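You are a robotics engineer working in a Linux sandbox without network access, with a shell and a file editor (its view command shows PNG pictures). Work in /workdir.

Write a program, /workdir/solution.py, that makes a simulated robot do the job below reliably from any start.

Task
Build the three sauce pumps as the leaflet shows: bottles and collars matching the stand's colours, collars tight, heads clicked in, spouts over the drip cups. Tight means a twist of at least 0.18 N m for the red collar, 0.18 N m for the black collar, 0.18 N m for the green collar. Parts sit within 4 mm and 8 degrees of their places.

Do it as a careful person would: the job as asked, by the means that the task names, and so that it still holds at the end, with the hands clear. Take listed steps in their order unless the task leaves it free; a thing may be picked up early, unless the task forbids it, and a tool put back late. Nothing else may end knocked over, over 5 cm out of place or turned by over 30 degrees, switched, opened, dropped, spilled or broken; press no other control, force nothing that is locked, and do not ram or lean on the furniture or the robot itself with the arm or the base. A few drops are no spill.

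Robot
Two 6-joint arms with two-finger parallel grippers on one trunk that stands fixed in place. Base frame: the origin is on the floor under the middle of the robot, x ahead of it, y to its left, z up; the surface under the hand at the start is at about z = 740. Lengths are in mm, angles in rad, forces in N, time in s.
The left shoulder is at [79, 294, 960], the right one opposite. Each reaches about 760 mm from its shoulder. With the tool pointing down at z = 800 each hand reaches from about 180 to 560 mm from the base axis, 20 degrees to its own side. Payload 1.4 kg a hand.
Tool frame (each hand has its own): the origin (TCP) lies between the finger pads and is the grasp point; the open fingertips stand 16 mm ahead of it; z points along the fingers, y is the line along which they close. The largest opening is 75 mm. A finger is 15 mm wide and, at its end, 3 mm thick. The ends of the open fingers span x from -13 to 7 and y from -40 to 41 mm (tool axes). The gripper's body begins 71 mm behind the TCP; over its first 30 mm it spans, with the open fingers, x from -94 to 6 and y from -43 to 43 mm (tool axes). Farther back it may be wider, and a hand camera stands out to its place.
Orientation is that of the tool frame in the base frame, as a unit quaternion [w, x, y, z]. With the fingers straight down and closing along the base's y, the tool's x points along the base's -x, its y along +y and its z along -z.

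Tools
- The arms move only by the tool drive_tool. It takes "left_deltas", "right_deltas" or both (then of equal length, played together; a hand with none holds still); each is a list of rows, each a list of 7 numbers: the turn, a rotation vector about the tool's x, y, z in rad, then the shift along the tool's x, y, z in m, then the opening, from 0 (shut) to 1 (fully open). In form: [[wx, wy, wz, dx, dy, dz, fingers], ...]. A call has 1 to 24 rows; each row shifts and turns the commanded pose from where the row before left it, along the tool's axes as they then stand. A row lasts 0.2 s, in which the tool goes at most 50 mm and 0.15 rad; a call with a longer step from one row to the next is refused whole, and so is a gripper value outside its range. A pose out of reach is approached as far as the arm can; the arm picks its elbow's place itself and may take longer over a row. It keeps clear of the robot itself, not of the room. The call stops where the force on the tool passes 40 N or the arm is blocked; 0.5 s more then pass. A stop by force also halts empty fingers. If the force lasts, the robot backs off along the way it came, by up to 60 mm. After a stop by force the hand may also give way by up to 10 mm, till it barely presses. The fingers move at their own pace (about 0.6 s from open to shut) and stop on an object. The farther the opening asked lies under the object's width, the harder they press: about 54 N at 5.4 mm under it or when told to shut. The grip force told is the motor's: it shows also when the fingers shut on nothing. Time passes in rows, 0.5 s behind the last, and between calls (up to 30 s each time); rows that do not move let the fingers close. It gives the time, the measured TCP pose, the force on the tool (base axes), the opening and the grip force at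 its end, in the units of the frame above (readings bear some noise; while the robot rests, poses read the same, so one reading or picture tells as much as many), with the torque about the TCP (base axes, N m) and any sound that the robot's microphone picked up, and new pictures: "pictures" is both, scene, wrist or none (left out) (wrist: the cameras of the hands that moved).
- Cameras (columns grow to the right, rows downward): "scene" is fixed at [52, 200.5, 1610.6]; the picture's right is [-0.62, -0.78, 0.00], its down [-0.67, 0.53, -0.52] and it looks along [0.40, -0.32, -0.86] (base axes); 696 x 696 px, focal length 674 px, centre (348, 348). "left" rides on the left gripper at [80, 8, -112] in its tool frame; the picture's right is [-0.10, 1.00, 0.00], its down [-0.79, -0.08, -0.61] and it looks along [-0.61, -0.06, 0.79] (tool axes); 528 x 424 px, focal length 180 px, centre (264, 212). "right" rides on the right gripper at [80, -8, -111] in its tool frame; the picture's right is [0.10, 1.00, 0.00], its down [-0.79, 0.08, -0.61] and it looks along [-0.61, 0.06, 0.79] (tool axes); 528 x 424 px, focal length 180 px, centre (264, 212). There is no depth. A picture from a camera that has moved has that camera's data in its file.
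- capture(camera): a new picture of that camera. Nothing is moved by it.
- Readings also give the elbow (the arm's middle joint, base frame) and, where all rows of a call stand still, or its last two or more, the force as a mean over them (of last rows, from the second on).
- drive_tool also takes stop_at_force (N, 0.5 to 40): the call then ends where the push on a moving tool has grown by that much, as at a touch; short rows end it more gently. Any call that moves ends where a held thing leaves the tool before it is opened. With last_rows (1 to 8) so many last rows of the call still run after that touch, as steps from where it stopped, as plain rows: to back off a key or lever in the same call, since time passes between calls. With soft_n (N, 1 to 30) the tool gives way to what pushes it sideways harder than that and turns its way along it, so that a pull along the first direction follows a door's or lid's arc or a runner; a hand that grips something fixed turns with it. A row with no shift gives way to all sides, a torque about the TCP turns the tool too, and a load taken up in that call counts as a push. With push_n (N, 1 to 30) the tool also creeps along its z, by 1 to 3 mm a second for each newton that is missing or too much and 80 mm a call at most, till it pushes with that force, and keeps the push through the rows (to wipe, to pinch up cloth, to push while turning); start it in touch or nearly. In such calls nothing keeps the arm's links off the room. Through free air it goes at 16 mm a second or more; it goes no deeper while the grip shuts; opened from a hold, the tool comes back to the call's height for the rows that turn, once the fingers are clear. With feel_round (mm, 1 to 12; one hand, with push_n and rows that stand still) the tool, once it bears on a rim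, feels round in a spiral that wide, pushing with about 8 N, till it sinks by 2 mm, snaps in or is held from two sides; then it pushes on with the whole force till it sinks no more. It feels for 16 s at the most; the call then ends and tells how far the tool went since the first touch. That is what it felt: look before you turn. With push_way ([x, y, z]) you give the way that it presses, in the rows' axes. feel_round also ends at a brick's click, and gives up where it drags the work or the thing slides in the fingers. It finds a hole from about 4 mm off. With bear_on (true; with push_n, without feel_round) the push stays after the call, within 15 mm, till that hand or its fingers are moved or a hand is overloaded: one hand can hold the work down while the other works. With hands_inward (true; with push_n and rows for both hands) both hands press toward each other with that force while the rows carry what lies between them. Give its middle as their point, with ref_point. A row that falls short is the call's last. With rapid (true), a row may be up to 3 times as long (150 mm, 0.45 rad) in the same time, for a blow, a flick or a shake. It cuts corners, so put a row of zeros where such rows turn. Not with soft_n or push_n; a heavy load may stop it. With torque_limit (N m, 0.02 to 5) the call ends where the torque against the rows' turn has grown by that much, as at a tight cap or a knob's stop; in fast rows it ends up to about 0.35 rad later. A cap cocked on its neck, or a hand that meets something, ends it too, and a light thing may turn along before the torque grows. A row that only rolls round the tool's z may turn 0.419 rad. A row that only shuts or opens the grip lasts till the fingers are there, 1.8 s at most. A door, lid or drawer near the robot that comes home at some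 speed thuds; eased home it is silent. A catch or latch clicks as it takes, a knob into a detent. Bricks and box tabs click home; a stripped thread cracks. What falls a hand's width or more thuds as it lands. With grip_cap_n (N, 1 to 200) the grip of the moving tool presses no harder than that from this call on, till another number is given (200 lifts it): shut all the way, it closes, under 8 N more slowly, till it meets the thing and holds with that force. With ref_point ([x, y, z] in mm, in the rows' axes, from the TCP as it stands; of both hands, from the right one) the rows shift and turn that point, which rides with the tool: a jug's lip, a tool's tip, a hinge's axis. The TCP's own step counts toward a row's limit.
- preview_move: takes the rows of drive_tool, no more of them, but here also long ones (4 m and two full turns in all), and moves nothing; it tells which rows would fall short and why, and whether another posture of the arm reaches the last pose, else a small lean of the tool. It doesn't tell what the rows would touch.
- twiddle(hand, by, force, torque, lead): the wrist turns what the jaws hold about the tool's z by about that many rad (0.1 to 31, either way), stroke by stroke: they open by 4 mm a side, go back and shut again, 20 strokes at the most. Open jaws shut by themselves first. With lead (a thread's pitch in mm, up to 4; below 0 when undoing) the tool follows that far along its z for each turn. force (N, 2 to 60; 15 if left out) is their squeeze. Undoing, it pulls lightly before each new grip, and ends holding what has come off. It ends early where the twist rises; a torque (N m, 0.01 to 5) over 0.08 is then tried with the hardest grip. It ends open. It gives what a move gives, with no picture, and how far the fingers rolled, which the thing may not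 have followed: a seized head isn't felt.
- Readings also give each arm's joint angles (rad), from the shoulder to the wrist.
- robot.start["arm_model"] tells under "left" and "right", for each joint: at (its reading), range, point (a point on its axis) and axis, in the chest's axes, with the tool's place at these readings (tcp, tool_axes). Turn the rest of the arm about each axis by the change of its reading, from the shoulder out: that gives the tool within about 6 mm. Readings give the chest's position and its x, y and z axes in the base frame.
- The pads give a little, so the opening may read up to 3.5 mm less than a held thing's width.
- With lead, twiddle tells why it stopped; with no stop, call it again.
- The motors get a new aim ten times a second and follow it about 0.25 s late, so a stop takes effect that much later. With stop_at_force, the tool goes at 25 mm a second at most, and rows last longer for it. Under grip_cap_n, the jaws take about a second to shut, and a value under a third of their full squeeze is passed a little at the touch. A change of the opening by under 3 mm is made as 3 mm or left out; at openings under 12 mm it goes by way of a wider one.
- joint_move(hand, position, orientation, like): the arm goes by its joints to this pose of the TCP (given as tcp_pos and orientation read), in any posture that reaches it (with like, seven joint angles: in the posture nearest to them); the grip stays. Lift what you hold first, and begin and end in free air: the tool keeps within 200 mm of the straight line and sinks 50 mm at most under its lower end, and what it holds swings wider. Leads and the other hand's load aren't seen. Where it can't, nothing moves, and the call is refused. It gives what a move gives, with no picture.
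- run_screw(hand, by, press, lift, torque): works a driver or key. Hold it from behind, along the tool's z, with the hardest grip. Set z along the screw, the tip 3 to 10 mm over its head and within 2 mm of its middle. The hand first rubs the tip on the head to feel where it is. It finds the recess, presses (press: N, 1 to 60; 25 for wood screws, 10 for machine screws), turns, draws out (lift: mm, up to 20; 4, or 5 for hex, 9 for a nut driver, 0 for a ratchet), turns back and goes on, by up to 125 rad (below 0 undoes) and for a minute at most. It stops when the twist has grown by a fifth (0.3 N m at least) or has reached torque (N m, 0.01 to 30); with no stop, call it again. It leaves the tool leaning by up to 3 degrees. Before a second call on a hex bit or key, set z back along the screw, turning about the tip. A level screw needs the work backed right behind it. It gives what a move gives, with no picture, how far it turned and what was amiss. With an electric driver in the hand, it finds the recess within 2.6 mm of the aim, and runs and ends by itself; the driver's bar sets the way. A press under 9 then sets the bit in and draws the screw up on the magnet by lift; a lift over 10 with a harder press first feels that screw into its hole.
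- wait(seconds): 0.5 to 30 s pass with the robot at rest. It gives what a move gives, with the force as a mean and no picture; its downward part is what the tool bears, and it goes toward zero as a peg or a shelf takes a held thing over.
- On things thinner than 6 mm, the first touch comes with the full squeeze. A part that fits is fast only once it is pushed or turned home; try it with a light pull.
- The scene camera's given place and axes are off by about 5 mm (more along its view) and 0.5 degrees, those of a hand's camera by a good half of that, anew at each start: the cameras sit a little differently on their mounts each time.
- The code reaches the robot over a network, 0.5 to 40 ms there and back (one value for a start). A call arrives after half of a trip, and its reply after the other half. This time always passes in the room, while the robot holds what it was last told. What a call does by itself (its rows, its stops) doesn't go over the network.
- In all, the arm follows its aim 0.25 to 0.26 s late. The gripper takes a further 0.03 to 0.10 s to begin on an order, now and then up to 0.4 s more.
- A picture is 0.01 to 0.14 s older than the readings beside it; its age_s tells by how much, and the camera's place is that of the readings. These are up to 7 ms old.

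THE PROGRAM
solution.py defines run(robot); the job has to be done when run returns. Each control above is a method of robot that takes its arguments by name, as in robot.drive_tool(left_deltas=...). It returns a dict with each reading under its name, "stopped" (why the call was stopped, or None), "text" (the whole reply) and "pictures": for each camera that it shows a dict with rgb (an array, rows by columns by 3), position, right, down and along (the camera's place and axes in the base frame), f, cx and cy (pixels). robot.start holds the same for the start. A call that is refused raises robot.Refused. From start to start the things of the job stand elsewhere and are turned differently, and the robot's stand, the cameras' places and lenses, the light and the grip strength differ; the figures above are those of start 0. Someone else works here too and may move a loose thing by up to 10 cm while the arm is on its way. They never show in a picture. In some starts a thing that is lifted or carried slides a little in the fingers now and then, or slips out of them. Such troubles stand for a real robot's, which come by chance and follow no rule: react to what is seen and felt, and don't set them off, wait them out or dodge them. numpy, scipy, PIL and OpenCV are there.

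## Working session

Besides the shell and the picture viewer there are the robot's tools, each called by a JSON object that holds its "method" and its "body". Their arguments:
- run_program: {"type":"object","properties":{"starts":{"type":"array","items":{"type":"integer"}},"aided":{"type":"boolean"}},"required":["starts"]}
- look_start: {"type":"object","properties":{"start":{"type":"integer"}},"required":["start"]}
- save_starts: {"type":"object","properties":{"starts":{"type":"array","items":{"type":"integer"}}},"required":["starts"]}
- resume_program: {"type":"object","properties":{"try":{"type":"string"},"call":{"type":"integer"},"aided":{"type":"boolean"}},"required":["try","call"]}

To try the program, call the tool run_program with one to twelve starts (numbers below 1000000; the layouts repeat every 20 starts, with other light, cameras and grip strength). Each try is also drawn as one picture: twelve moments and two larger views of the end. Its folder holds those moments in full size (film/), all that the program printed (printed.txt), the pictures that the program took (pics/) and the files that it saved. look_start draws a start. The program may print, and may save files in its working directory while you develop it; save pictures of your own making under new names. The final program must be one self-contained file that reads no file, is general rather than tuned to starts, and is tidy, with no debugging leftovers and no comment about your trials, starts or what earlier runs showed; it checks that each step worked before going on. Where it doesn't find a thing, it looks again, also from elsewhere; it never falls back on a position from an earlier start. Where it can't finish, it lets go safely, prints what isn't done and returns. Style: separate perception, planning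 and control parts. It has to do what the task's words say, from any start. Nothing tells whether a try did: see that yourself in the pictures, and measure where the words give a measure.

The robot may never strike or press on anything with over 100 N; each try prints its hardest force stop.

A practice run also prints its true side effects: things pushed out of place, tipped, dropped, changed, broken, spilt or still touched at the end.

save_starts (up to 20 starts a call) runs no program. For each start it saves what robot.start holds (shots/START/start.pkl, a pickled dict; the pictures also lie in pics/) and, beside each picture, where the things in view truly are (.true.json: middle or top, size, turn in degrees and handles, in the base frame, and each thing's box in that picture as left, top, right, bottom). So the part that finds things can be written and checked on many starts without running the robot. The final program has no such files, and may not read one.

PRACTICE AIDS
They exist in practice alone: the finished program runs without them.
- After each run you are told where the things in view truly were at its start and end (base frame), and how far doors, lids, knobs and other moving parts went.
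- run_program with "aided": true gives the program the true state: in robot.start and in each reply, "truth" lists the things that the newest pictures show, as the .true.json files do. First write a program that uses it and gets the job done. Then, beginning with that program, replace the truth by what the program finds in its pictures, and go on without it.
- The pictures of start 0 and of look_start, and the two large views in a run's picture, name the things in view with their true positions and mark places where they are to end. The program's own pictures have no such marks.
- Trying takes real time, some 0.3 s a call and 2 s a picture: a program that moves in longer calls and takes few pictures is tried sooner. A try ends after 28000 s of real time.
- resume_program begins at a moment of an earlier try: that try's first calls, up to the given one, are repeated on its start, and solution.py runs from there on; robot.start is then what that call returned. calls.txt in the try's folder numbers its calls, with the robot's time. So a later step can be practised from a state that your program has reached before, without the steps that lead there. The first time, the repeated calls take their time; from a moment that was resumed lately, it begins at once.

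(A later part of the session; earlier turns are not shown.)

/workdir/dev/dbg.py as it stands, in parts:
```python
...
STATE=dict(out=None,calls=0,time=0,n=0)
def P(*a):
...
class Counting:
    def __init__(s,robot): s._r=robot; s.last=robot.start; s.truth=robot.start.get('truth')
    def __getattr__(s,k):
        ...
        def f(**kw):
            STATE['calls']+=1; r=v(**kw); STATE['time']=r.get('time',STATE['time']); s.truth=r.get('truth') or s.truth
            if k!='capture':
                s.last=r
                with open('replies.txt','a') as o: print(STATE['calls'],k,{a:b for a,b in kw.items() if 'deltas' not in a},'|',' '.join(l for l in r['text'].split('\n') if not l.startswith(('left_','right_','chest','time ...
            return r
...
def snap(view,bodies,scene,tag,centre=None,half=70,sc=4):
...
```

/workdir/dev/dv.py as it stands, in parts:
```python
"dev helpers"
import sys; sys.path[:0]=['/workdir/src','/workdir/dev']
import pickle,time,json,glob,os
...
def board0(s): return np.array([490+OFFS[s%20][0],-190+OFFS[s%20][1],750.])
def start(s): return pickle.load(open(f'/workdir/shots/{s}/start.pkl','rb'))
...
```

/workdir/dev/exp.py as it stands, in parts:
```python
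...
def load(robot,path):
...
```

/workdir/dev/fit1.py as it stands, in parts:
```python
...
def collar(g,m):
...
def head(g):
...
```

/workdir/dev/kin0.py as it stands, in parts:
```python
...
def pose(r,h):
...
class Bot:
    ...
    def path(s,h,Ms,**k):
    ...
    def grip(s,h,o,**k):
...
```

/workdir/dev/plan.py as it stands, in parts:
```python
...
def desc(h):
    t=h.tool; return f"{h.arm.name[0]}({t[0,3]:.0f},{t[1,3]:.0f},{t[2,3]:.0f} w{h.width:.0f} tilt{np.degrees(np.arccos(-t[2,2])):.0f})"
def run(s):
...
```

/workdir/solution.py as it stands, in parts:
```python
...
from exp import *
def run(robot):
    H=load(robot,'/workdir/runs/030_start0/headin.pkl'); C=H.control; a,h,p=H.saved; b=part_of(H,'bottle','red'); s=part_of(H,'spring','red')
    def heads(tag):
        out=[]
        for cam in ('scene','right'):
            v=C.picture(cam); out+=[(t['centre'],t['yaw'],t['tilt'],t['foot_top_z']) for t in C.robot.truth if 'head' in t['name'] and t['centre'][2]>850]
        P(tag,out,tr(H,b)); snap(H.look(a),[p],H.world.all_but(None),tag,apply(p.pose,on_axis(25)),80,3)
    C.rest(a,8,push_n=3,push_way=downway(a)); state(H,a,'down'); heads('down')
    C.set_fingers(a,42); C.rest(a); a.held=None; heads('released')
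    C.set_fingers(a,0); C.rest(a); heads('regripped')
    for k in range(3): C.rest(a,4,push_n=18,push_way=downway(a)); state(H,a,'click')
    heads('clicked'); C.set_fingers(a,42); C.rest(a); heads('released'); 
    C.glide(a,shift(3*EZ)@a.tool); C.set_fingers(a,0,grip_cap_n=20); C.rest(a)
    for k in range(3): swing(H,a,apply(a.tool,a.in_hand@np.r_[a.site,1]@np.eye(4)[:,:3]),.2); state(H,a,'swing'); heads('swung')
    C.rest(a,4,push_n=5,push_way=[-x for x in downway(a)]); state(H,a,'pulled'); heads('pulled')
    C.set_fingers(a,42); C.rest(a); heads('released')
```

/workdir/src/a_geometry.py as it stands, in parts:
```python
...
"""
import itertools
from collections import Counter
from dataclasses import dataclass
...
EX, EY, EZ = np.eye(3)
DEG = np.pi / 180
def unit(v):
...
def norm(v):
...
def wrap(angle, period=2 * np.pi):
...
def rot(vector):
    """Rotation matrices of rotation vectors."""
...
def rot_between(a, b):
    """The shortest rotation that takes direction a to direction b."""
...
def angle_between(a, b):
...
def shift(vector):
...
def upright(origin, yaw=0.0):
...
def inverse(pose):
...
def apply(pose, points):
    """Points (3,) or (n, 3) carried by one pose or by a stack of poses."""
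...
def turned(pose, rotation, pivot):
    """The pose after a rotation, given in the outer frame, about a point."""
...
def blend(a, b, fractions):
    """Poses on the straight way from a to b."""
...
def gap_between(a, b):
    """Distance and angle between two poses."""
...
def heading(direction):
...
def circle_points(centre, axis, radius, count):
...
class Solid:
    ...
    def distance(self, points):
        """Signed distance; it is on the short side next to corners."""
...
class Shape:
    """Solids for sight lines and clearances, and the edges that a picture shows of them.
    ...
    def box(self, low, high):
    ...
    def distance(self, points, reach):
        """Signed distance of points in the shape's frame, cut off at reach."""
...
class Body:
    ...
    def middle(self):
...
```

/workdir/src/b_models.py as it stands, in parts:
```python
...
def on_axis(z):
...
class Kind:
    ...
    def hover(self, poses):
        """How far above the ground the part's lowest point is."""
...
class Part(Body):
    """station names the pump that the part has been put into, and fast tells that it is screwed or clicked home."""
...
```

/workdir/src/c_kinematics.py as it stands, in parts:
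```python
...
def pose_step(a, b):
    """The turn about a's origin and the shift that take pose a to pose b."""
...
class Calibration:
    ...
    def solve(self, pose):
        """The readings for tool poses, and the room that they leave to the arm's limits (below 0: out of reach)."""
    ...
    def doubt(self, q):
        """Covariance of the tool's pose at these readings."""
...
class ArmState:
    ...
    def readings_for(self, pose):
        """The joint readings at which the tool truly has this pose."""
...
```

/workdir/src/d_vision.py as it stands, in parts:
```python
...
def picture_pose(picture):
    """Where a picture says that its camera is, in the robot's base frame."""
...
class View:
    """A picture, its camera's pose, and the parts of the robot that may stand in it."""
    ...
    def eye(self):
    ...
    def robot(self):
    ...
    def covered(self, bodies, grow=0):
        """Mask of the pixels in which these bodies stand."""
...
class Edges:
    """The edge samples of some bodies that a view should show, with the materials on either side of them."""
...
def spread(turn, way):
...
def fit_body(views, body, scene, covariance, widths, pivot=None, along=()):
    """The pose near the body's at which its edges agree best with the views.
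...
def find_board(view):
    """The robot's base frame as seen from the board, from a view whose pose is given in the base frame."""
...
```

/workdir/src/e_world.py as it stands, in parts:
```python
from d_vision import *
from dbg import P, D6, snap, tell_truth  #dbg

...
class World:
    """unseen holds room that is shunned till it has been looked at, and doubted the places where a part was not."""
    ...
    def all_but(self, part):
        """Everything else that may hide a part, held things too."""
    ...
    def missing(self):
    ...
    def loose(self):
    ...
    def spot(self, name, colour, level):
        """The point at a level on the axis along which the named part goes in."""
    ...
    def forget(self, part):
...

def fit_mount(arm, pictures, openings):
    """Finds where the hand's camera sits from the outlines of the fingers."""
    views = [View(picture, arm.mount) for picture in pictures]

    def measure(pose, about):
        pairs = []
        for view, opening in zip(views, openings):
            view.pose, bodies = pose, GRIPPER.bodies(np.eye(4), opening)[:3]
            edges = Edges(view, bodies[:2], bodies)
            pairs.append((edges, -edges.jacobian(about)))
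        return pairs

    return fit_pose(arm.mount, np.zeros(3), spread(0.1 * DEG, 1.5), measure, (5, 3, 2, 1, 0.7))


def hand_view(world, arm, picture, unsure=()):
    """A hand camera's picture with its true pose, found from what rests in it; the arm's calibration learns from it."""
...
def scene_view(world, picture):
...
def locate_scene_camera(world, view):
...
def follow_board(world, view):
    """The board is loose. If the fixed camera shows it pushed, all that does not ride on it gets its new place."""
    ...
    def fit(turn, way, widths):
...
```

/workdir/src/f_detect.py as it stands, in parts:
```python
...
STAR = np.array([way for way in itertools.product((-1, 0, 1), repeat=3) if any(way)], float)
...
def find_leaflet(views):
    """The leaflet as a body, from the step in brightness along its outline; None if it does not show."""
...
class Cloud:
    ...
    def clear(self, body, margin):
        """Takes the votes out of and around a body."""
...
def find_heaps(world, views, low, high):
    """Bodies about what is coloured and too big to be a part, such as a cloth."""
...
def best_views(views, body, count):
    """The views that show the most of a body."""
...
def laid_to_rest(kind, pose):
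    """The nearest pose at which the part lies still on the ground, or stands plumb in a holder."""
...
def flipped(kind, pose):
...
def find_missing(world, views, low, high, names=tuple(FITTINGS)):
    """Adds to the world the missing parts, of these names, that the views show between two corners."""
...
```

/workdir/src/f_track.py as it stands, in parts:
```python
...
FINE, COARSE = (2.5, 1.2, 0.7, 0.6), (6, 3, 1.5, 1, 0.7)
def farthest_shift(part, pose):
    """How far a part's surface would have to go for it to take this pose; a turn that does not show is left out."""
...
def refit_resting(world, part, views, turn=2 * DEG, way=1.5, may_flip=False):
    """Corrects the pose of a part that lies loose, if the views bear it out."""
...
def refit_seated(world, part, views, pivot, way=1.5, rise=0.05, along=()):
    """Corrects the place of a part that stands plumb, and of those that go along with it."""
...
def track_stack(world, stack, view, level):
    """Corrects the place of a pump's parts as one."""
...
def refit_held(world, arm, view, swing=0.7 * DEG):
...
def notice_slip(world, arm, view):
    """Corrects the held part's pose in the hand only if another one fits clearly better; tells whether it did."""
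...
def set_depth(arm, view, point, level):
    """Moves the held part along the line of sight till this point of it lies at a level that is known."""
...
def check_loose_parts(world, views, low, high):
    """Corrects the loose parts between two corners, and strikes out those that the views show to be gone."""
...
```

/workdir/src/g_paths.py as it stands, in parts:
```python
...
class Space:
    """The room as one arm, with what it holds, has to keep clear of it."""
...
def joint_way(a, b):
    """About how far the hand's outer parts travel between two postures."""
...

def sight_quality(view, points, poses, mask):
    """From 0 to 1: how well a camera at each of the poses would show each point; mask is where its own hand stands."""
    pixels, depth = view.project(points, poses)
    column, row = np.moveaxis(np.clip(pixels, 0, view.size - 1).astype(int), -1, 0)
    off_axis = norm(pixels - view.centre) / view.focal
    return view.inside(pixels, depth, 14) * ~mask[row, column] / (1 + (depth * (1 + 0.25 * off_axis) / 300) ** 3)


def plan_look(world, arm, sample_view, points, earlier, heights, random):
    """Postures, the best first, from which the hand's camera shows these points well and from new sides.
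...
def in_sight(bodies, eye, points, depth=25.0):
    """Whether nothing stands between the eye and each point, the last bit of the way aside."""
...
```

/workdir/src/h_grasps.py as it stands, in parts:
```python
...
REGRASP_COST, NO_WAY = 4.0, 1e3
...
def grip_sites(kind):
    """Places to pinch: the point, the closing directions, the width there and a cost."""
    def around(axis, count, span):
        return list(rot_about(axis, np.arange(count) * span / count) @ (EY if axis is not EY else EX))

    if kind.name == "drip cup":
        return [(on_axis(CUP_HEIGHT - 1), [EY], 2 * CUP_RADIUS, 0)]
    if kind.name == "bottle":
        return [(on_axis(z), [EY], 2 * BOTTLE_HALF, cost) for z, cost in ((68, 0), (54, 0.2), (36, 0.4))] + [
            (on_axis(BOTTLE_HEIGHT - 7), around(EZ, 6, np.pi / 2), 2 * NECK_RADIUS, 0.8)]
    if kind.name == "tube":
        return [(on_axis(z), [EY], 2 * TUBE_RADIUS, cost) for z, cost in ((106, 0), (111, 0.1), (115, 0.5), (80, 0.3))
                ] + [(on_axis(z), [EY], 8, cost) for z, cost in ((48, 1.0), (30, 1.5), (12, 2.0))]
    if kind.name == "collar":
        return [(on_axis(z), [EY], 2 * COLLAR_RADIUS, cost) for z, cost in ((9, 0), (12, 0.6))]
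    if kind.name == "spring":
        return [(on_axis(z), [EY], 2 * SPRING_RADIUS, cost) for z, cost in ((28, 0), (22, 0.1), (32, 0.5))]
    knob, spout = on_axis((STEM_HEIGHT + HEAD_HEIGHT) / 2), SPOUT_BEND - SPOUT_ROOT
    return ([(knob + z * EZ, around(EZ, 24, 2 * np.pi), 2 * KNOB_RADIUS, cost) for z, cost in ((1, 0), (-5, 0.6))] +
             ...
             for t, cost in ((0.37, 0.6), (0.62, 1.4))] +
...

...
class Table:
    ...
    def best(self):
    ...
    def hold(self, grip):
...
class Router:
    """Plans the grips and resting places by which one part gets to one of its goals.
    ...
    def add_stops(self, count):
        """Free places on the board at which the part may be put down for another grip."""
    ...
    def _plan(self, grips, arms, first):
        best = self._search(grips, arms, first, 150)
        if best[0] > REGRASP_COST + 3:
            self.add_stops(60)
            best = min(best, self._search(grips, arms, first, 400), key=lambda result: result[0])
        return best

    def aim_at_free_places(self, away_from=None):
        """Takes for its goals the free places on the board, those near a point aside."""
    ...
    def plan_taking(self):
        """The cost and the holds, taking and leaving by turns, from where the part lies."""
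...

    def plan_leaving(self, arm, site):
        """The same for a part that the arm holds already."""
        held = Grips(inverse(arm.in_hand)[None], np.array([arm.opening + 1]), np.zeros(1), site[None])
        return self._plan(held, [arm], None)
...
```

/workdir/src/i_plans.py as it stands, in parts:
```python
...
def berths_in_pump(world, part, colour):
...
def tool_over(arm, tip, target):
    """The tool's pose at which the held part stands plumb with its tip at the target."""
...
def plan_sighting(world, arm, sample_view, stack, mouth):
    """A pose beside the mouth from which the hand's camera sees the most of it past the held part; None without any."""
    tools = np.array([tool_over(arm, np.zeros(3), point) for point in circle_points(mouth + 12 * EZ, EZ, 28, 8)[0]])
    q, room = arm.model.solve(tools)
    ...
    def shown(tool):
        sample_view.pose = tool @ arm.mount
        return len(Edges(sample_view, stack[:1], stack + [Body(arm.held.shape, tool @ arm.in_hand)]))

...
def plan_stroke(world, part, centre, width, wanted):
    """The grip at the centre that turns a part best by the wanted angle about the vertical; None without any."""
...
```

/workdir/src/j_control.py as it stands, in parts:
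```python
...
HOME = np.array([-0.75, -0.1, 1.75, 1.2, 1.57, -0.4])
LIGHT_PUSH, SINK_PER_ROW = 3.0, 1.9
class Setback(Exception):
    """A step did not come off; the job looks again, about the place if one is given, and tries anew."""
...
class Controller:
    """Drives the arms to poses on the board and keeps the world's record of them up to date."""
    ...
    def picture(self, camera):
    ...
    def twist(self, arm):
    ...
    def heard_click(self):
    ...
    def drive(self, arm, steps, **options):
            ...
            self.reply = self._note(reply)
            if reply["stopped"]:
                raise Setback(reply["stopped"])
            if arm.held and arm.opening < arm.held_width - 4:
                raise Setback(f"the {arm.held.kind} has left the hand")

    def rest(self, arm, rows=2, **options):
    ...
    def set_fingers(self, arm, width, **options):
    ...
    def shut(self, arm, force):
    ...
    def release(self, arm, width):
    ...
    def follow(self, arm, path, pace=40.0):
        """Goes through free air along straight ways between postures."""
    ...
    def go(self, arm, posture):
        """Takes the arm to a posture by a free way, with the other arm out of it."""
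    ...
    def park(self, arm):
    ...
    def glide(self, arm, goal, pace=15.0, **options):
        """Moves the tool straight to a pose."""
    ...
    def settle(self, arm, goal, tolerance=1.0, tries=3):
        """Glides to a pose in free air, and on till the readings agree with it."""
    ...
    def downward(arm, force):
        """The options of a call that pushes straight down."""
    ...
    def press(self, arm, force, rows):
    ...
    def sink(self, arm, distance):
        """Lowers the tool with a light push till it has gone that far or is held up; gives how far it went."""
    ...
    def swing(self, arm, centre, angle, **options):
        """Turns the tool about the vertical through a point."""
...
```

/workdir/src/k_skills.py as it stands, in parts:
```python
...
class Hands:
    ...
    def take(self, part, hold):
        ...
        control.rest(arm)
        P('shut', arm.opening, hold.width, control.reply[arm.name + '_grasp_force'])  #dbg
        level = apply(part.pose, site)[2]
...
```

```bash
cd /workdir; git init -q . 2>/dev/null; printf 'runs\ncache\nshots\npics\nstart0\nold\n__pycache__\n' > .gitignore
mv src/k_skills.py old/k_skills_proto.py
cat >> src/f_track.py <<'EOF'


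def seat_of(world, part, colour):
    """The pose, nearest in its heading, at which a part sits in a pump."""
    name = part.kind.name
    level = {"collar": TIGHT_LEVEL, "head": CLICKED_LEVEL}[name] if part.fast else FITTINGS[name].seat
    return upright(world.spot(name, colour, level), heading(part.pose[:3, 0]))


def sits_right(world, part, views):
    """Whether the views bear out that a part sits in its pump; its pose follows them."""
    seat = part.pose = seat_of(world, part, part.station)
    seated = refit_seated(world, part, views, part.shape.centre, 2.0)
    free = fit_body(views, part, world.all_but(part), spread(10 * DEG, 5), COARSE)
    P('  sits?', part.kind, part.pose[:3, 3] - seat[:3, 3], np.degrees(heading(part.pose[:3, 0])), seated.count, seated.support, 'free', free.support, pose_step(part.pose, free.pose) * D6, tell_truth(part))  #dbg
    snap(views[0], [part], world.bodies(), 'sits', part.middle)  #dbg
    if free.good and free.support > seated.support + 0.12 and farthest_shift(part, free.pose) > 4:
        part.pose = free.pose
        return False
    return seated.support > 0.2 and np.abs(part.pose[:2, 3] - seat[:2, 3]).max() < 3.5


def recognise_seated(world):
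    """Gives a station to each part that was taken for loose but sits in an empty place of a pump."""
    for name, colour in itertools.product(FITTINGS, STATION_Y):
        for part in world.loose():
            if part.kind.name == name and part.kind.colour in ("", colour) and all(world.stack(name, colour)):
                if part.kind is SPRING and part.pose[2, 2] < 0:
                    part.pose = flipped(SPRING, part.pose)
                if not world.seated(name, colour) and farthest_shift(part, seat_of(world, part, colour)) < 3.5:
                    part.station = colour
EOF
cat > src/k_looking.py <<'EOF'
from j_control import *

# ======================================================================================================================
# Control: looking
# ======================================================================================================================

WORK_LOW, WORK_HIGH = np.array([-232.0, -470, -9]), np.array([262.0, 450, 135])
ROOM_LOW, ROOM_HIGH = np.array([-260.0, -560, -6]), np.array([330.0, 660, 230])


def grid_over(low, high, step=40.0):
    x, y = np.meshgrid(np.arange(low[0], high[0] + 1, step), np.arange(low[1], high[1] + 1, step))
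    return np.stack([x, y, 0 * x + 10], -1).reshape(-1, 3)


class Lookout:
    """Takes pictures, moving the hands for them where need be, and brings the world's record in line with them."""

    def __init__(self, control, random):
        self.control, self.world, self.random = control, control.world, random
        self.last_view = {}

    def look(self, arm, *unsure):
        """A hand camera's view, located by what rests in it, the unsure parts aside."""
        before = arm.tool  #dbg
        view = self.last_view[arm] = hand_view(self.world, arm, self.control.picture(arm.name), unsure)
        if arm.held:
            arm.held.pose = arm.tool @ arm.in_hand
        P('  look' if view.located else 'NOT LOCATED', arm.name[0], view.fit.count, view.fit.support, pose_step(before, arm.tool) * D6)  #dbg
        return view

    def glance(self, arm):
        """A hand camera's view, placed by the readings alone."""
        return View(self.control.picture(arm.name), arm.tool @ arm.mount,
                    GRIPPER.bodies(inverse(arm.mount), arm.opening)[:3])

    def look_from_above(self):
        view = scene_view(self.world, self.control.picture("scene"))
        follow_board(self.world, view)
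        return view

    def find_mount(self, arm):
        pictures, openings = [], []
        for width in (MAX_OPENING, 25):
            self.control.set_fingers(arm, width)
            self.control.rest(arm)
            pictures.append(self.control.picture(arm.name))
            openings.append(arm.opening)
        arm.mount = fit_mount(arm, pictures, openings).pose

    def look_around(self, points, count, heights=(160, 240), arms=None, earlier=()):
        """Views of these points from new sides, by whichever hand gets the better ones."""
        views, bodies = [], self.world.bodies()

        def seen_from(view):
            quality = sight_quality(view, points, view.pose, view.covered(view.robot, 8))
            return view.eye, quality * in_sight(bodies, view.eye, points)

        seen = [seen_from(view) for view in earlier]
        for _ in range(count):
            options = [(gain * (1 if joint_way(arm.q, HOME) > 60 else 0.6), arm, q) for arm in arms or self.world.arms
                       for q, gain in plan_look(self.world, arm, self.last_view[arm], points, seen, heights, self.random)]
            for _, arm, q in sorted(options, key=lambda option: -option[0])[:8]:
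                try:
                    self.control.go(arm, q)
                except Setback:
                    continue
                view = self.look(arm)
                seen.append(seen_from(view))
                views += [view] * view.located
                break
        return views

    def survey(self):
        """Calibrates the arms and finds the leaflet, the heaps and the parts."""
        world, (left, right) = self.world, self.world.arms
        first = scene_view(world, self.control.robot.start["pictures"]["scene"])
        locate_scene_camera(world, first)
        behind = Shape(UNKNOWN).box((BOARD_HALF[0] + 30, -600, TABLE_Z), (400, 600, 300)).finish()
        beside = Shape(UNKNOWN).box((-300, BOARD_HALF[1] + 70, TABLE_Z), (400, 700, 190)).finish()
        world.unseen = [Body(behind, np.eye(4)), Body(beside, np.eye(4))]
        views = []
        for arm in world.arms:
            self.find_mount(arm)
            views.append(self.look(arm))
        views, points = [view for view in views if view.located], grid_over(WORK_LOW + 40, WORK_HIGH - 30)
        views += self.look_around(points[points[:, 1] > 80], 6, (190, 260), [left], views)
        views += self.look_around(points[points[:, 1] < 200], 2, (190, 260), [right], views)
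        views += self.look_around(points[points[:, 1] < 200], 7, (150, 230), [right], views)
        self.control.park(right)
        views.append(scene_view(world, self.control.picture("scene")))
        locate_scene_camera(world, views[-1])
        first.pose = world.scene_pose
        leaflet = find_leaflet(views + [first])
        world.obstacles, world.unseen = ([leaflet], []) if leaflet else ([], world.unseen[:1])
        find_missing(world, views, WORK_LOW, WORK_HIGH, ["bottle"])
        world.obstacles += find_heaps(world, views + [first], ROOM_LOW, ROOM_HIGH)
        find_missing(world, views, WORK_LOW, WORK_HIGH)
        P('SURVEY leaflet', leaflet and leaflet.pose[:3, 3], 'missing', *world.missing())  #dbg
        if world.missing():
            views += self.look_around(points, 5, (110, 200), earlier=views)
            find_missing(world, views, WORK_LOW, WORK_HIGH)
            P('SURVEY missing', *world.missing())  #dbg

    def search(self, place=None):
        """Takes stock anew of the parts about a place, or of all."""
        if place is None:
            low, high, points = WORK_LOW, WORK_HIGH, grid_over(WORK_LOW + 40, WORK_HIGH - 30)
        else:
            low, high = np.maximum(place - (160, 160, 400), WORK_LOW), np.minimum(place + (160, 160, 400), WORK_HIGH)
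            points = grid_over(low + 45, high - 45, 30)
        self.look_from_above()
        views = self.look_around(points, 14 if place is None else 5, (130, 230))
        for arm in self.world.arms:
            self.control.park(arm)
        views.append(self.look_from_above())
        check_loose_parts(self.world, views, low, high)
        find_missing(self.world, views, low, high + 50 * EZ)
        recognise_seated(self.world)
        P('SEARCHED', place, 'missing', *self.world.missing())  #dbg
EOF
cat > src/l_skills.py <<'EOF'
from k_looking import *

# ======================================================================================================================
# Control: handling the parts
# ======================================================================================================================

GRIP_FORCE = {"drip cup": 12, "bottle": 45, "tube": 45, "collar": 45, "spring": 25, "head": 45}
TIGHT_TWIST, SCREW_GRIPS, CLICK_PUSHES = 0.3, (28, 45), (17, 23, 30)


class Hands:
    def __init__(self, lookout):
        self.lookout, self.control, self.world, self.random = lookout, lookout.control, lookout.world, lookout.random
        self.failed_grips = []

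    def router(self, part, goals, ignoring=()):
        return Router(self.world, part, goals, self.random, self.failed_grips, ignoring)

    def holder(self, part):
        return next((arm for arm in self.world.arms if arm.held is part), None)

    def _find_again(self, part, fit):
        if fit.support < 0.28:
            self.world.forget(part)
            raise Setback(f"the {part.kind} is not where it was", part.middle)

    def _pinch(self, arm, part, width, force):
        self.control.shut(arm, force)
        P('  shut', arm.opening, width, self.control.reply[arm.name + '_grasp_force'])  #dbg
        if not width - 4.5 < arm.opening < width + 2.5:
            raise Setback(f"the fingers have missed the {part.kind}", part.middle)

    def take(self, part, hold, leeway):
        """Lifts a part; gives False, leaving it alone, if a close look shows it more than leeway off the plan."""
        arm, control, world = hold.arm, self.control, self.world
        planned = Part(part.kind, hold.part_pose)
        part.pose, grip = planned.pose, inverse(planned.pose) @ hold.tool
        site = apply(inverse(planned.pose), hold.site)
        self.failed_grips.append(hold.tool)
        control.set_fingers(arm, hold.opening)
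        control.go(arm, arm.readings_for(shift(hold.hand_way) @ hold.tool))
        views = [self.lookout.look_from_above(), self.lookout.look(arm, part)][::-1]
        self._find_again(part, refit_resting(world, part, views, 4 * DEG, 2.5, may_flip=True))
        P('  truth', tell_truth(part))  #dbg
        if farthest_shift(planned, part.pose) > leeway:
            self.failed_grips.pop()
            return False
        control.settle(arm, shift(0.85 * hold.hand_way) @ part.pose @ grip, 2.0, 1)
        control.glide(arm, part.pose @ grip, 9)
        refit_resting(world, part, [self.lookout.look(arm, part)])
        P('  at grip', pose_step(arm.tool, part.pose @ grip) * D6, control.force(arm))  #dbg
        if gap_between(arm.tool, part.pose @ grip)[0] > 7:
            raise Setback(f"the way to the {part.kind} is blocked", part.middle)
        control.settle(arm, part.pose @ grip, 1.5, 1)
        in_hand, level = inverse(arm.tool) @ part.pose, apply(part.pose, site)[2]
        in_hand = turned(in_hand, rot_between(in_hand[:3, :3] @ grip[:3, 1], EY), apply(in_hand, site))
        self._pinch(arm, part, hold.width, GRIP_FORCE[part.kind.name])
        arm.held, arm.site, arm.held_width = part, site, arm.opening
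        arm.in_hand = shift(-apply(in_hand, site)[1] * EY) @ in_hand
        view = self.lookout.look(arm)
        refit_held(world, arm, view)
        set_depth(arm, view, site, level)
        control.glide(arm, shift(hold.part_way) @ arm.tool)
        notice_slip(world, arm, self.lookout.look(arm))
        self.failed_grips.pop()
        return True

    def bring(self, hold):
        """Carries the held part to the upper end of the straight way to a berth; gives False if it slid on the way."""
        arm = hold.arm
        self.control.go(arm, arm.readings_for(shift(hold.part_way) @ hold.tool))
        return not notice_slip(self.world, arm, self.lookout.look(arm))

    def _let_go(self, hold):
        """Opens the hand, draws it back and gives views of what it has left."""
        arm, part = hold.arm, hold.arm.held
        self.control.press(arm, 1, 2)
        self.control.release(arm, hold.opening)
        self.control.glide(arm, shift(hold.hand_way) @ arm.tool)
        return [self.lookout.look_from_above(), self.lookout.look(arm, part)][::-1]

    def put_down(self, hold):
        arm, part = hold.arm, hold.arm.held
        self.control.settle(arm, shift(hold.part_way) @ hold.tool, 2.0, 1)
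        self.control.glide(arm, shift(5 * EZ) @ hold.tool)
        self.control.sink(arm, 11)
        views = self._let_go(hold)
        part.pose = laid_to_rest(part.kind, shift(-part.kind.hover(part.pose) * EZ) @ part.pose)
        self._find_again(part, refit_resting(self.world, part, views, 6 * DEG, 4))

    def carry(self, router):
        """Brings the router's part above one of its goals, by way of other grips if need be; gives the hold there."""
        part, leeway = router.part, 5
        for _ in range(9):
            arm = self.holder(part)
            cost, holds = router.plan_leaving(arm) if arm else router.plan_taking()
            P('PLAN', 'leave' if arm else 'take', part.kind, part.middle, cost, *map(describe, holds))  #dbg
            if not holds:
                break
            if not arm:
                leeway = 5 if self.take(part, holds[0], leeway) else 12
            elif self.bring(holds[0]):
                if holds[0].berth in router.goals:
                    return holds[0]
                self.put_down(holds[0])
        raise Setback(f"no way for the {part.kind}")

    def set_aside(self, part, away_from=None):
        self.put_down(self.carry(self.router(part, []).aim_at_free_places(away_from)))

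    def _sight(self, arm, stack, mouth):
        """Finds a pump's parts one by one, from where the held part does not hide them."""
        tool = plan_sighting(self.world, arm, self.lookout.last_view[arm], stack, mouth)
        if tool is not None:
            self.control.glide(arm, tool)
        view = self.lookout.look(arm, *stack)
        track_stack(self.world, stack, view, mouth[2])
        for part in stack[::-1]:
            pivot = on_axis(mouth[2] - part.pose[2, 3]) if part is stack[0] else part.shape.centre
            refit_seated(self.world, part, [view], pivot, 0.7)
        snap(view, [arm.held, *stack], self.world.all_but(None), 'sight', mouth, 60, 5)  #dbg

    def _aim(self, arm, colour, offset):
        """Steers the held part's tip to an offset from its mouth, by sight."""
        part, name = arm.held, arm.held.kind.name
        fitting, stack, tip = FITTINGS[name], self.world.stack(name, colour), on_axis(FITTINGS[name].tip)
        for gain in (1, 1, 0.7, 0.7):
            goal = tool_over(arm, tip, self.world.spot(name, colour, fitting.mouth) + offset)
            self.control.glide(arm, blend(arm.tool, goal, gain))
            view = self.lookout.glance(arm) if stack else self.lookout.look(arm)
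            if stack:
                track_stack(self.world, stack, view, fitting.mouth)
            miss = self.world.spot(name, colour, fitting.mouth) + offset - apply(part.pose, tip)
            P('  miss', miss, np.degrees(part.pose[:2, 2]))  #dbg
            if norm(miss[:2]) < 0.2 + 0.35 * fitting.play and angle_between(part.pose[:3, 2], EZ) < 1.5 * DEG:
                break
        snap(view, [part, *stack], self.world.all_but(None), 'aim', apply(part.pose, tip), 50, 6)  #dbg

    def insert(self, hold, colour):
        """Puts the held part into its pump: it aims, feels whether the tip goes in, and aims anew if not."""
        arm, part, control, world = hold.arm, hold.arm.held, self.control, self.world
        name = part.kind.name
        fitting, stack, tip = FITTINGS[name], world.stack(name, colour), on_axis(FITTINGS[name].tip)
        depth = fitting.mouth - fitting.tip - hold.berth.pose[2, 3]

        def entered():
            return fitting.mouth - apply(part.pose, tip)[2]

        if fitting.play < 1:
            self._sight(arm, stack, world.spot(name, colour, fitting.mouth))
        if fitting.tip:
            control.glide(arm, tool_over(arm, np.zeros(3), world.spot(name, colour, fitting.mouth + 7)))
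        around = circle_points(3 * EZ, EZ, 0.8 + 0.6 * fitting.play, 6)[0][[0, 3, 1, 4, 2, 5]]
        for offset in (5 * EZ, 3 * EZ, *around):
            self._aim(arm, colour, offset)
            control.sink(arm, 10 - entered())
            P('  ENTERED', entered(), 'of', depth, tell_truth(part))  #dbg
            if entered() > min(6.5, depth - 5):
                break
            view = self.lookout.glance(arm)
            if not notice_slip(world, arm, view):
                set_depth(arm, view, tip, fitting.mouth - 0.5)
            control.glide(arm, shift(5 * EZ) @ arm.tool)
        else:
            control.glide(arm, shift(20 * EZ) @ arm.tool)
            raise Setback(f"the {part.kind} does not go in")
        if entered() > 6.5:
            control.sink(arm, depth + 3 - entered())
        P('  DOWN', entered(), 'of', depth)  #dbg
        views = self._let_go(hold)
        part.station = colour
        self.confirm(part, views)

    def confirm(self, part, views):
        """Makes sure that a part sits in its pump, by more views if these leave a doubt."""
        if sits_right(self.world, part, views):
            return
        views = self.lookout.look_around(part.middle + 15 * STAR, 2, part.middle[2] + np.array([70, 150]))
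        if not views or not sits_right(self.world, part, views):
            part.station, part.fast = None, False
            raise Setback(f"the {part.kind} does not sit right", part.middle)

    def _close_in(self, part, height, width, angle):
        """Brings open fingers about a seated part, so that they can turn it; gives the stroke."""
        stroke = plan_stroke(self.world, part, apply(part.pose, on_axis(height)), width, angle)
        if stroke is None:
            raise Setback(f"no grip turns the {part.kind}")
        arm, centre = stroke.arm, apply(part.pose, on_axis(height))
        P('STROKE', arm.name, np.degrees([angle, stroke.angle, np.arccos(-stroke.grip[2, 2])]))  #dbg
        self.control.set_fingers(arm, stroke.opening)
        self.control.go(arm, arm.readings_for(shift(centre + stroke.hand_way) @ stroke.grip))
        self._track(part, height, self.lookout.look(arm, part))
        self.control.glide(arm, shift(apply(part.pose, on_axis(height))) @ stroke.grip, 10)
        return stroke

    def _track(self, part, height, view):
        stack = self.world.stack(part.kind.name, part.station)
        refit_seated(self.world, part, [view], on_axis(height), along=stack)
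        if part.kind is HEAD:
            refit_seated(self.world, part, [view], on_axis(height), 0.5)
        snap(view, [part, *stack], self.world.all_but(None), 'track', part.middle)  #dbg

    def _grip_axis(self, part, height, width, stroke, force):
        self._track(part, height, self.lookout.glance(stroke.arm))
        self.control.settle(stroke.arm, shift(apply(part.pose, on_axis(height))) @ stroke.grip, 1.5, 1)
        self._pinch(stroke.arm, part, width, force)

    def _draw_back(self, part, stroke):
        self.control.glide(stroke.arm, shift(stroke.hand_way) @ stroke.arm.tool)
        self.confirm(part, [self.lookout.look(stroke.arm, part), self.lookout.look_from_above()])

    def tighten(self, collar):
        """Screws a collar down till the twist, less that of a stroke with open fingers, shows it tight.

        The grip is only so hard that the fingers slip before the thread can come to harm.
        """
        control, height, width = self.control, COLLAR_HEIGHT / 2 + 1, 2 * COLLAR_RADIUS
        stroke = self._close_in(collar, height, width, -4 * np.pi)
        arm, count = stroke.arm, int(abs(stroke.angle) / (36 * DEG)) + 1
        piece, idle, twists, swung = stroke.angle / count, [], [0.0, 0.0], count
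        for _ in range(count):
            control.swing(arm, collar.middle, piece)
            idle.append(control.twist(arm))
        while min(twists[-2:]) < TIGHT_TWIST:
            turns = (len(twists) - 2) * abs(piece) / (2 * np.pi)
            if turns > 3.5:
                raise Setback(f"the {collar.kind} does not get tight")
            control.swing(arm, collar.middle, -swung * piece)
            self._grip_axis(collar, height, width, stroke, SCREW_GRIPS[turns > 2.4])
            for swung, friction in enumerate(idle, 1):
                control.swing(arm, collar.middle, piece, **control.downward(arm, LIGHT_PUSH))
                twists.append(control.twist(arm) - friction)
                collar.pose[2, 3] = max(TIGHT_LEVEL, collar.pose[2, 3] + THREAD_PITCH * piece / (2 * np.pi))
                if min(twists[-2:]) >= TIGHT_TWIST:
                    break
            P('  twists', np.array(twists[-swung:]) * 100, 'idle', np.array(idle) * 100, 'turned', np.degrees((len(twists) - 2) * piece), 'z', arm.tool[2, 3], control.force(arm))  #dbg
            control.release(arm, stroke.opening)
        control.swing(arm, collar.middle, -swung * piece)
        collar.fast = True
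        self._draw_back(collar, stroke)

    def click_in(self, head):
        """Turns a head's spout over its cup, then pushes the head home."""
        control, height, width = self.control, (STEM_HEIGHT + HEAD_HEIGHT) / 2 + 1, 2 * KNOB_RADIUS
        for _ in range(4):
            stroke = self._close_in(head, height, width, spout_miss(head))
            arm, swung = stroke.arm, 0.0
            self._grip_axis(head, height, width, stroke, GRIP_FORCE["head"])
            self._track(head, height, self.lookout.glance(arm))
            for _ in range(3):
                low, high = sorted((0, stroke.angle))
                angle, centre = np.clip(spout_miss(head), low - swung - 0.1, high - swung + 0.1), head.pose[:3, 3]
                P('  spout', np.degrees([spout_miss(head), angle]))  #dbg
                if abs(angle) < 1.5 * DEG:
                    break
                control.swing(arm, centre, angle)
                head.pose, swung = turned(head.pose, rot(angle * EZ), centre), swung + angle
                self._track(head, height, self.lookout.look(arm, head))
            head.fast = abs(spout_miss(head)) < 4 * DEG and self._push_home(arm)
            control.release(arm, stroke.opening)
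            stroke.hand_way = rot(swung * EZ) @ stroke.hand_way
            self._draw_back(head, stroke)
            head.fast = head.fast and abs(spout_miss(head)) < 6 * DEG
            if head.fast:
                return
        raise Setback("the head does not click in")

    def _push_home(self, arm):
        for force in CLICK_PUSHES:
            before = arm.tool[2, 3]  #dbg
            self.control.press(arm, force, 8)
            clicked = self.control.heard_click()
            P('  push', force, clicked, before - arm.tool[2, 3], self.control.force(arm))  #dbg
            if clicked:
                break
        self.control.press(arm, 1, 8)
        P('  relaxed', before - arm.tool[2, 3], self.control.force(arm))  #dbg
        return clicked

    def come_free(self):
        """After a setback: opens an empty hand a little, and takes each hand up and away from what it may touch."""
        for arm in self.world.arms:
            if joint_way(arm.q, HOME) > 60:
                self.control.rest(arm)
                if not arm.held and self.control.fingers[arm] == 0:
                    self.control.release(arm, arm.opening + 10)
                self.control.follow(arm, plan_retreat(Space(self.world, arm)), 15)
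EOF
cat > src/m_job.py <<'EOF'
from l_skills import *

# ======================================================================================================================
# The job
# ======================================================================================================================

MOST_SETBACKS = 7


class Job:
    def __init__(self, robot):
        first = robot.start["pictures"]["scene"]
        self.world = World(find_board(View(first, picture_pose(first))))
        self.control = Controller(robot, self.world)
        self.lookout = Lookout(self.control, np.random.default_rng(0))
        self.hands = Hands(self.lookout)
        self.setbacks = Counter()

    def undone(self):
        """The name and the pump of each part that is not done, in the leaflet's order."""
        parts = {task: self.world.seated(*task) for task in itertools.product(FITTINGS, STATION_Y)}
        return [(name, colour) for (name, colour), part in parts.items()
                if part is None or (name in ("collar", "head") and not part.fast)]

    def next_task(self):
        """Within a step, the pump that is farthest from the parts comes first, and one that gave trouble last."""
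        undone = self.undone()
        given_up = {colour for name, colour in undone if self.setbacks[name, colour] >= MOST_SETBACKS}
        tasks = [task for task in undone if task[1] not in given_up]
        tasks = [task for task in tasks if task[0] == tasks[0][0]]
        side = sum(np.sign(part.middle[1]) for part in self.world.loose() if tasks and part.kind.name == tasks[0][0])
        return min(tasks, key=lambda task: (self.setbacks[task] // 2, side * STATION_Y[task[1]]), default=None)

    def choose(self, name, colour):
        """A router for the part that is best put in next."""
        def suits(part):
            return part.kind.name == name and part.kind.colour in ("", colour) and part.station is None

        def router_for(part, ignoring=()):
            return self.hands.router(part, berths_in_pump(self.world, part, colour), ignoring)

        for part in [arm.held for arm in self.world.arms if arm.held]:
            if suits(part) and self.setbacks[name, colour] % 2:
                return router_for(part)
            self.hands.set_aside(part)
        if not any(map(suits, self.world.parts)):
            self.lookout.search()
        parts, plans = sorted(filter(suits, self.world.parts), key=lambda part: part.middle[0] - 3 * part.middle[2]), []
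        for router in map(router_for, parts):
            plans.append((router.plan_taking()[0], router))
            if plans[-1][0] < REGRASP_COST:
                break
        cost, router = min(plans, key=lambda plan: plan[0], default=(NO_WAY, None))
        if cost < NO_WAY:
            return router
        for part in parts:
            for other in self.world.loose():
                if other is not part and other.distance(apply(part.pose, part.skin), 70).min() < 70:
                    if router_for(part, [other]).plan_taking()[0] < NO_WAY:
                        self.hands.set_aside(other, part.middle)
                        return router_for(part)
        raise Setback(f"no {name} can be taken", parts[0].middle if parts else None)

    def do(self, name, colour):
        part = self.world.seated(name, colour)
        P('TASK', name, colour, 'fasten' if part else 'place')  #dbg
        if part is None:
            self.hands.insert(self.hands.carry(self.choose(name, colour)), colour)
        elif name == "collar":
            self.hands.tighten(part)
        else:
            self.hands.click_in(part)

    def recover(self, setback):
        """Gets the hands clear and takes stock where the trouble was; a part that is lost meanwhile is looked for too."""
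        for _ in range(3):
            P('SETBACK', setback, setback.place)  #dbg
            try:
                self.hands.come_free()
                if setback.place is not None and not any(arm.held for arm in self.world.arms):
                    self.lookout.search(setback.place)
                return
            except Setback as further:
                setback = setback if further.place is None else further

    def build(self):
        while task := self.next_task():
            checkpoint(self, task)  #dbg
            try:
                self.do(*task)
            except Setback as setback:
                self.setbacks[task] += 1
                self.recover(setback)

    def audit(self):
        """Looks over the stand once more; what has got out of place counts as not done."""
        shown = [part for part in self.world.parts if part.station and part.kind in (CUP, HEAD)]
        if shown:
            views = self.lookout.look_around(np.array([part.middle for part in shown]), 2, (220, 290))
            for part in shown:
                try:
                    self.hands.confirm(part, best_views(views, part, 2) + [self.lookout.look_from_above()])
                except Setback as setback:
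                    self.recover(setback)
                part.fast = part.fast and abs(spout_miss(part)) < 6 * DEG

    def finish(self):
        """Leaves nothing in the hands, and the hands clear."""
        for arm in self.world.arms:
            for _ in range(3):
                try:
                    if arm.held:
                        self.hands.set_aside(arm.held)
                    self.control.park(arm)
                    break
                except Setback as setback:
                    self.recover(Setback(str(setback)))

    def run(self):
        self.lookout.survey()
        self.complete()

    def complete(self):
        for _ in range(3):
            self.build()
            self.audit()
            if self.next_task() is None:
                break
        self.finish()
        for name, colour in self.undone():
            print(f"Not done: the {name} of the {colour} pump.")
        if not self.undone():
            print("All three pumps are built.")


def run(robot):
    Job(robot).run()
EOF
python - <<'EOF'
def sub(path, old, new):
    s=open(path).read(); assert s.count(old)==1,(path,old,s.count(old)); open(path,'w').write(s.replace(old,new))
sub('src/e_world.py','from dbg import P, D6, snap, tell_truth  #dbg','from dbg import P, D6, snap, tell_truth, describe, checkpoint  #dbg')
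sub('src/j_control.py','''            if reply["stopped"]:
                raise Setback(reply["stopped"])
            if arm.held and arm.opening < arm.held_width - 4:
                raise Setback(f"the {arm.held.kind} has left the hand")
''','''            self._check_hold(arm)
            if reply["stopped"]:
                raise Setback(reply["stopped"], arm.tool[:3, 3])

    def _check_hold(self, arm):
        part = arm.held
        if part and arm.opening < 2.5:
            self.world.parts.remove(part)
            arm.held = None
            raise Setback(f"the {part.kind} has left the hand", part.middle)
        if part and arm.opening < arm.held_width - 4:
            arm.held_width = arm.opening
            raise Setback(f"the {part.kind} has shifted in the hand")
''')
sub('src/h_grasps.py','''    def plan_leaving(self, arm, site):''','''    def plan_leaving(self, arm):''')
sub('src/h_grasps.py','np.zeros(1), site[None])','np.zeros(1), arm.site[None])')
sub('src/h_grasps.py','''        if best[0] > REGRASP_COST + 3:
            self.add_stops(60)
''','''        if best[0] > REGRASP_COST + 3:
            if best[0] >= NO_WAY or not self.stops:
                self.add_stops(60)
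''')
sub('src/g_paths.py','''def sight_quality(''','''def plan_retreat(space):
    """A short way up or back that keeps the hand clearest of all, from wherever it has stopped."""
    arm, shares = space.arm, np.linspace(0, 1, 7)[:, None]
    back, options = -arm.tool[:3, 2], []
    for length, way in itertools.product((70, 35), unit([EZ, EZ + back, back, EZ + unit(arm.root - arm.tool[:3, 3])])):
        q, room = arm.model.solve(shift(shares * length * way) @ arm.model.tool(arm.q))
        if room.min() > min(room[0], 0.02) - 0.01:
            clearance = space.clearance(q, 12)
            options.append((clearance[1:].min() + clearance.mean() + length / 35, q))
    return max(options, key=lambda option: option[0], default=(0, np.array([arm.q, arm.q])))[1]


def sight_quality(''')
sub('src/f_track.py','''def sits_right(''','''def spout_miss(head):
    """The angle by which a head has to turn for its spout to be over the cup."""
    return wrap(SPOUT_HEADING - heading(head.pose[:3, 0]))


def sits_right(''')
sub('src/i_plans.py','''    tools = np.array([tool_over(arm, np.zeros(3), point)''','''    tools = np.array([tool_over(arm, np.zeros(3), point)''')
sub('src/i_plans.py','''        sample_view.pose = tool @ arm.mount
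        return len(Edges(sample_view,''','''        view = copy.copy(sample_view)
        view.pose = tool @ arm.mount
        return len(Edges(view,''')
sub('src/a_geometry.py','import itertools\n','import copy\nimport itertools\n')
EOF
cat >> dev/dbg.py <<'EOF'
D6=np.repeat([57.3,1],3)
def start_number():
    import re; m=re.search(r'start(\d+)',os.getcwd()); return int(m.group(1)) if m else 0
def describe(h):
    t=h.tool; return f"{h.arm.name[0]}({t[0,3]:.0f},{t[1,3]:.0f},{t[2,3]:.0f} w{h.width:.0f} tilt{np.degrees(np.arccos(-t[2,2])):.0f})"
def tell_truth(p):
    R=STATE.get('robot')
    if R is None or not R.truths: return ''
    from dv import board0
    B=board0(start_number()); T=[(c,t) for c,L in R.truths for t in L if p.kind.name.split()[-1] in t['name'] and p.kind.colour in t['name']]
    last=[x for x in T if x[0]==R.truths[-1][0] and np.linalg.norm(x[1]['centre']-B-p.middle)<25]
    c,t=min(last or T[::-1],key=lambda x:np.linalg.norm(x[1]['centre']-B-p.middle),default=(0,None))
    return '' if t is None else f"| true-est {np.array(t['centre'])-B-p.middle} tilt {t['tilt']} (est {np.degrees(np.arccos(np.clip(p.pose[2,2],-1,1))):.0f}) yaw {t.get('yaw')} age {STATE['calls']-c}"
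def kinds():
    import b_models as m
    return {str(k):k for k in m.KIT}
def checkpoint(job,task):
    import b_models as m
    K=kinds()
    class Pk(pickle.Pickler):
        def persistent_id(s,o):
            if isinstance(o,m.Kind): return ('k',str(o))
            if isinstance(o,m.Shape):
                for n,k in K.items():
                    if k.shape is o: return ('s',n)
                for n,k in enumerate([*m.GRIPPER.fingers,m.GRIPPER.palm,m.GRIPPER.camera]):
                    if k is o: return ('g',n)
            if isinstance(o,Counting): return ('r','')
    job.control.reply={k:v for k,v in job.control.reply.items() if k!='pictures'}
    os.makedirs('cp',exist_ok=True)
    import gzip
    with gzip.open(f"cp/{STATE['calls']}.pkl",'wb',compresslevel=1) as f: Pk(f).dump((job,STATE['calls']))
def restore(path,R=None):
    import b_models as m, gzip
    K=kinds()
    class U(pickle.Unpickler):
        def persistent_load(s,i): return R if i[0]=='r' else K[i[1]] if i[0]=='k' else K[i[1]].shape if i[0]=='s' else [*m.GRIPPER.fingers,m.GRIPPER.palm,m.GRIPPER.camera][i[1]]
    job,STATE['calls']=U(gzip.open(path,'rb')).load(); return job
EOF
python - <<'EOF'
s=open('/workdir/dev/dbg.py').read()
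s=s.replace("s.truth=robot.start.get('truth')","s.truths=[(0,robot.start['truth'])] if robot.start.get('truth') else []; STATE['robot']=s")
s=s.replace("; s.truth=r.get('truth') or s.truth","\n            if k=='capture' and r.get('truth'): s.truths=s.truths[-25:]+[(STATE['calls'],r['truth'])]")
open('/workdir/dev/dbg.py','w').write(s)
EOF
cat > dev/mk.py <<'EOF'
"""mk.py dev            -> solution.py = one file with debug lines (snapshot of src)
mk.py resume RUN CALL -> the same, starting from a checkpoint
mk.py final          -> the self-contained program"""
import sys,glob,re
mode=sys.argv[1]; out=[]
for k,f in enumerate(sorted(glob.glob('/workdir/src/*.py'))):
    t=open(f).read()
    if k: t=re.sub(r'^from \w+ import \*\n','',t,count=1)
    if mode=='final': t=''.join(l for l in t.splitlines(True) if not l.rstrip().endswith('#dbg'))
    out.append(t.strip('\n')+'\n')
if mode=='final': text='\n\n'.join(out)
else:
    import os,shutil,time
    d=f"/workdir/snap/{time.strftime('%d%H%M%S')}"; os.makedirs(d); [shutil.copy(f,d) for f in glob.glob('/workdir/src/*.py')]
    text=f"import sys,os; os.environ['OMP_NUM_THREADS']='1'; sys.path[:0]=['{d}','/workdir/dev']\nimport m_job,dbg,traceback,cv2\ncv2.setNumThreads(1)\n"
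    body="m_job.run(R)" if mode=='dev' else f"dbg.restore('{glob.glob(f'/workdir/runs/{sys.argv[2]}*')[0]}/cp/{sys.argv[3]}.pkl',R).{sys.argv[4] if len(sys.argv)>4 else 'complete()'}"
    text+=f"def run(robot):\n    R=dbg.Counting(robot)\n    try: {body}\n    except Exception: dbg.P(traceback.format_exc()); raise\n    dbg.P('END')\n"
open(sys.argv[2] if mode=='final' and len(sys.argv)>2 else '/workdir/solution.py','w').write(text)
EOF
sed -i "s#^import sys; sys.path\[:0\]=\['/workdir/src','/workdir/dev'\]#import sys; sys.path+=['/workdir/src','/workdir/dev'] if any('/snap/' in p for p in sys.path) else []; sys.path[:0]=[] if '/workdir/src' in sys.path else ['/workdir/src','/workdir/dev']#" dev/dv.py
echo snap >> .gitignore; cd src && PYTHONPATH=$PYTHONPATH:/workdir/dev python -c "import m_job" && cd .. && python dev/mk.py dev && cat solution.py; git add -A >/dev/null; git commit -qm "first full job" ; which pyflakes
```

```text
import sys,os; os.environ['OMP_NUM_THREADS']='1'; sys.path[:0]=['/workdir/snap/27182530','/workdir/dev']
import m_job,dbg,traceback,cv2
cv2.setNumThreads(1)
def run(robot):
    R=dbg.Counting(robot)
    try: m_job.run(R)
    except Exception: dbg.P(traceback.format_exc()); raise
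    dbg.P('END')bash: git: command not found
bash: git: command not found
which: no pyflakes in (/usr/local/sbin:/usr/local/bin:/usr/sbin:/usr/bin:/sbin:/bin)
```

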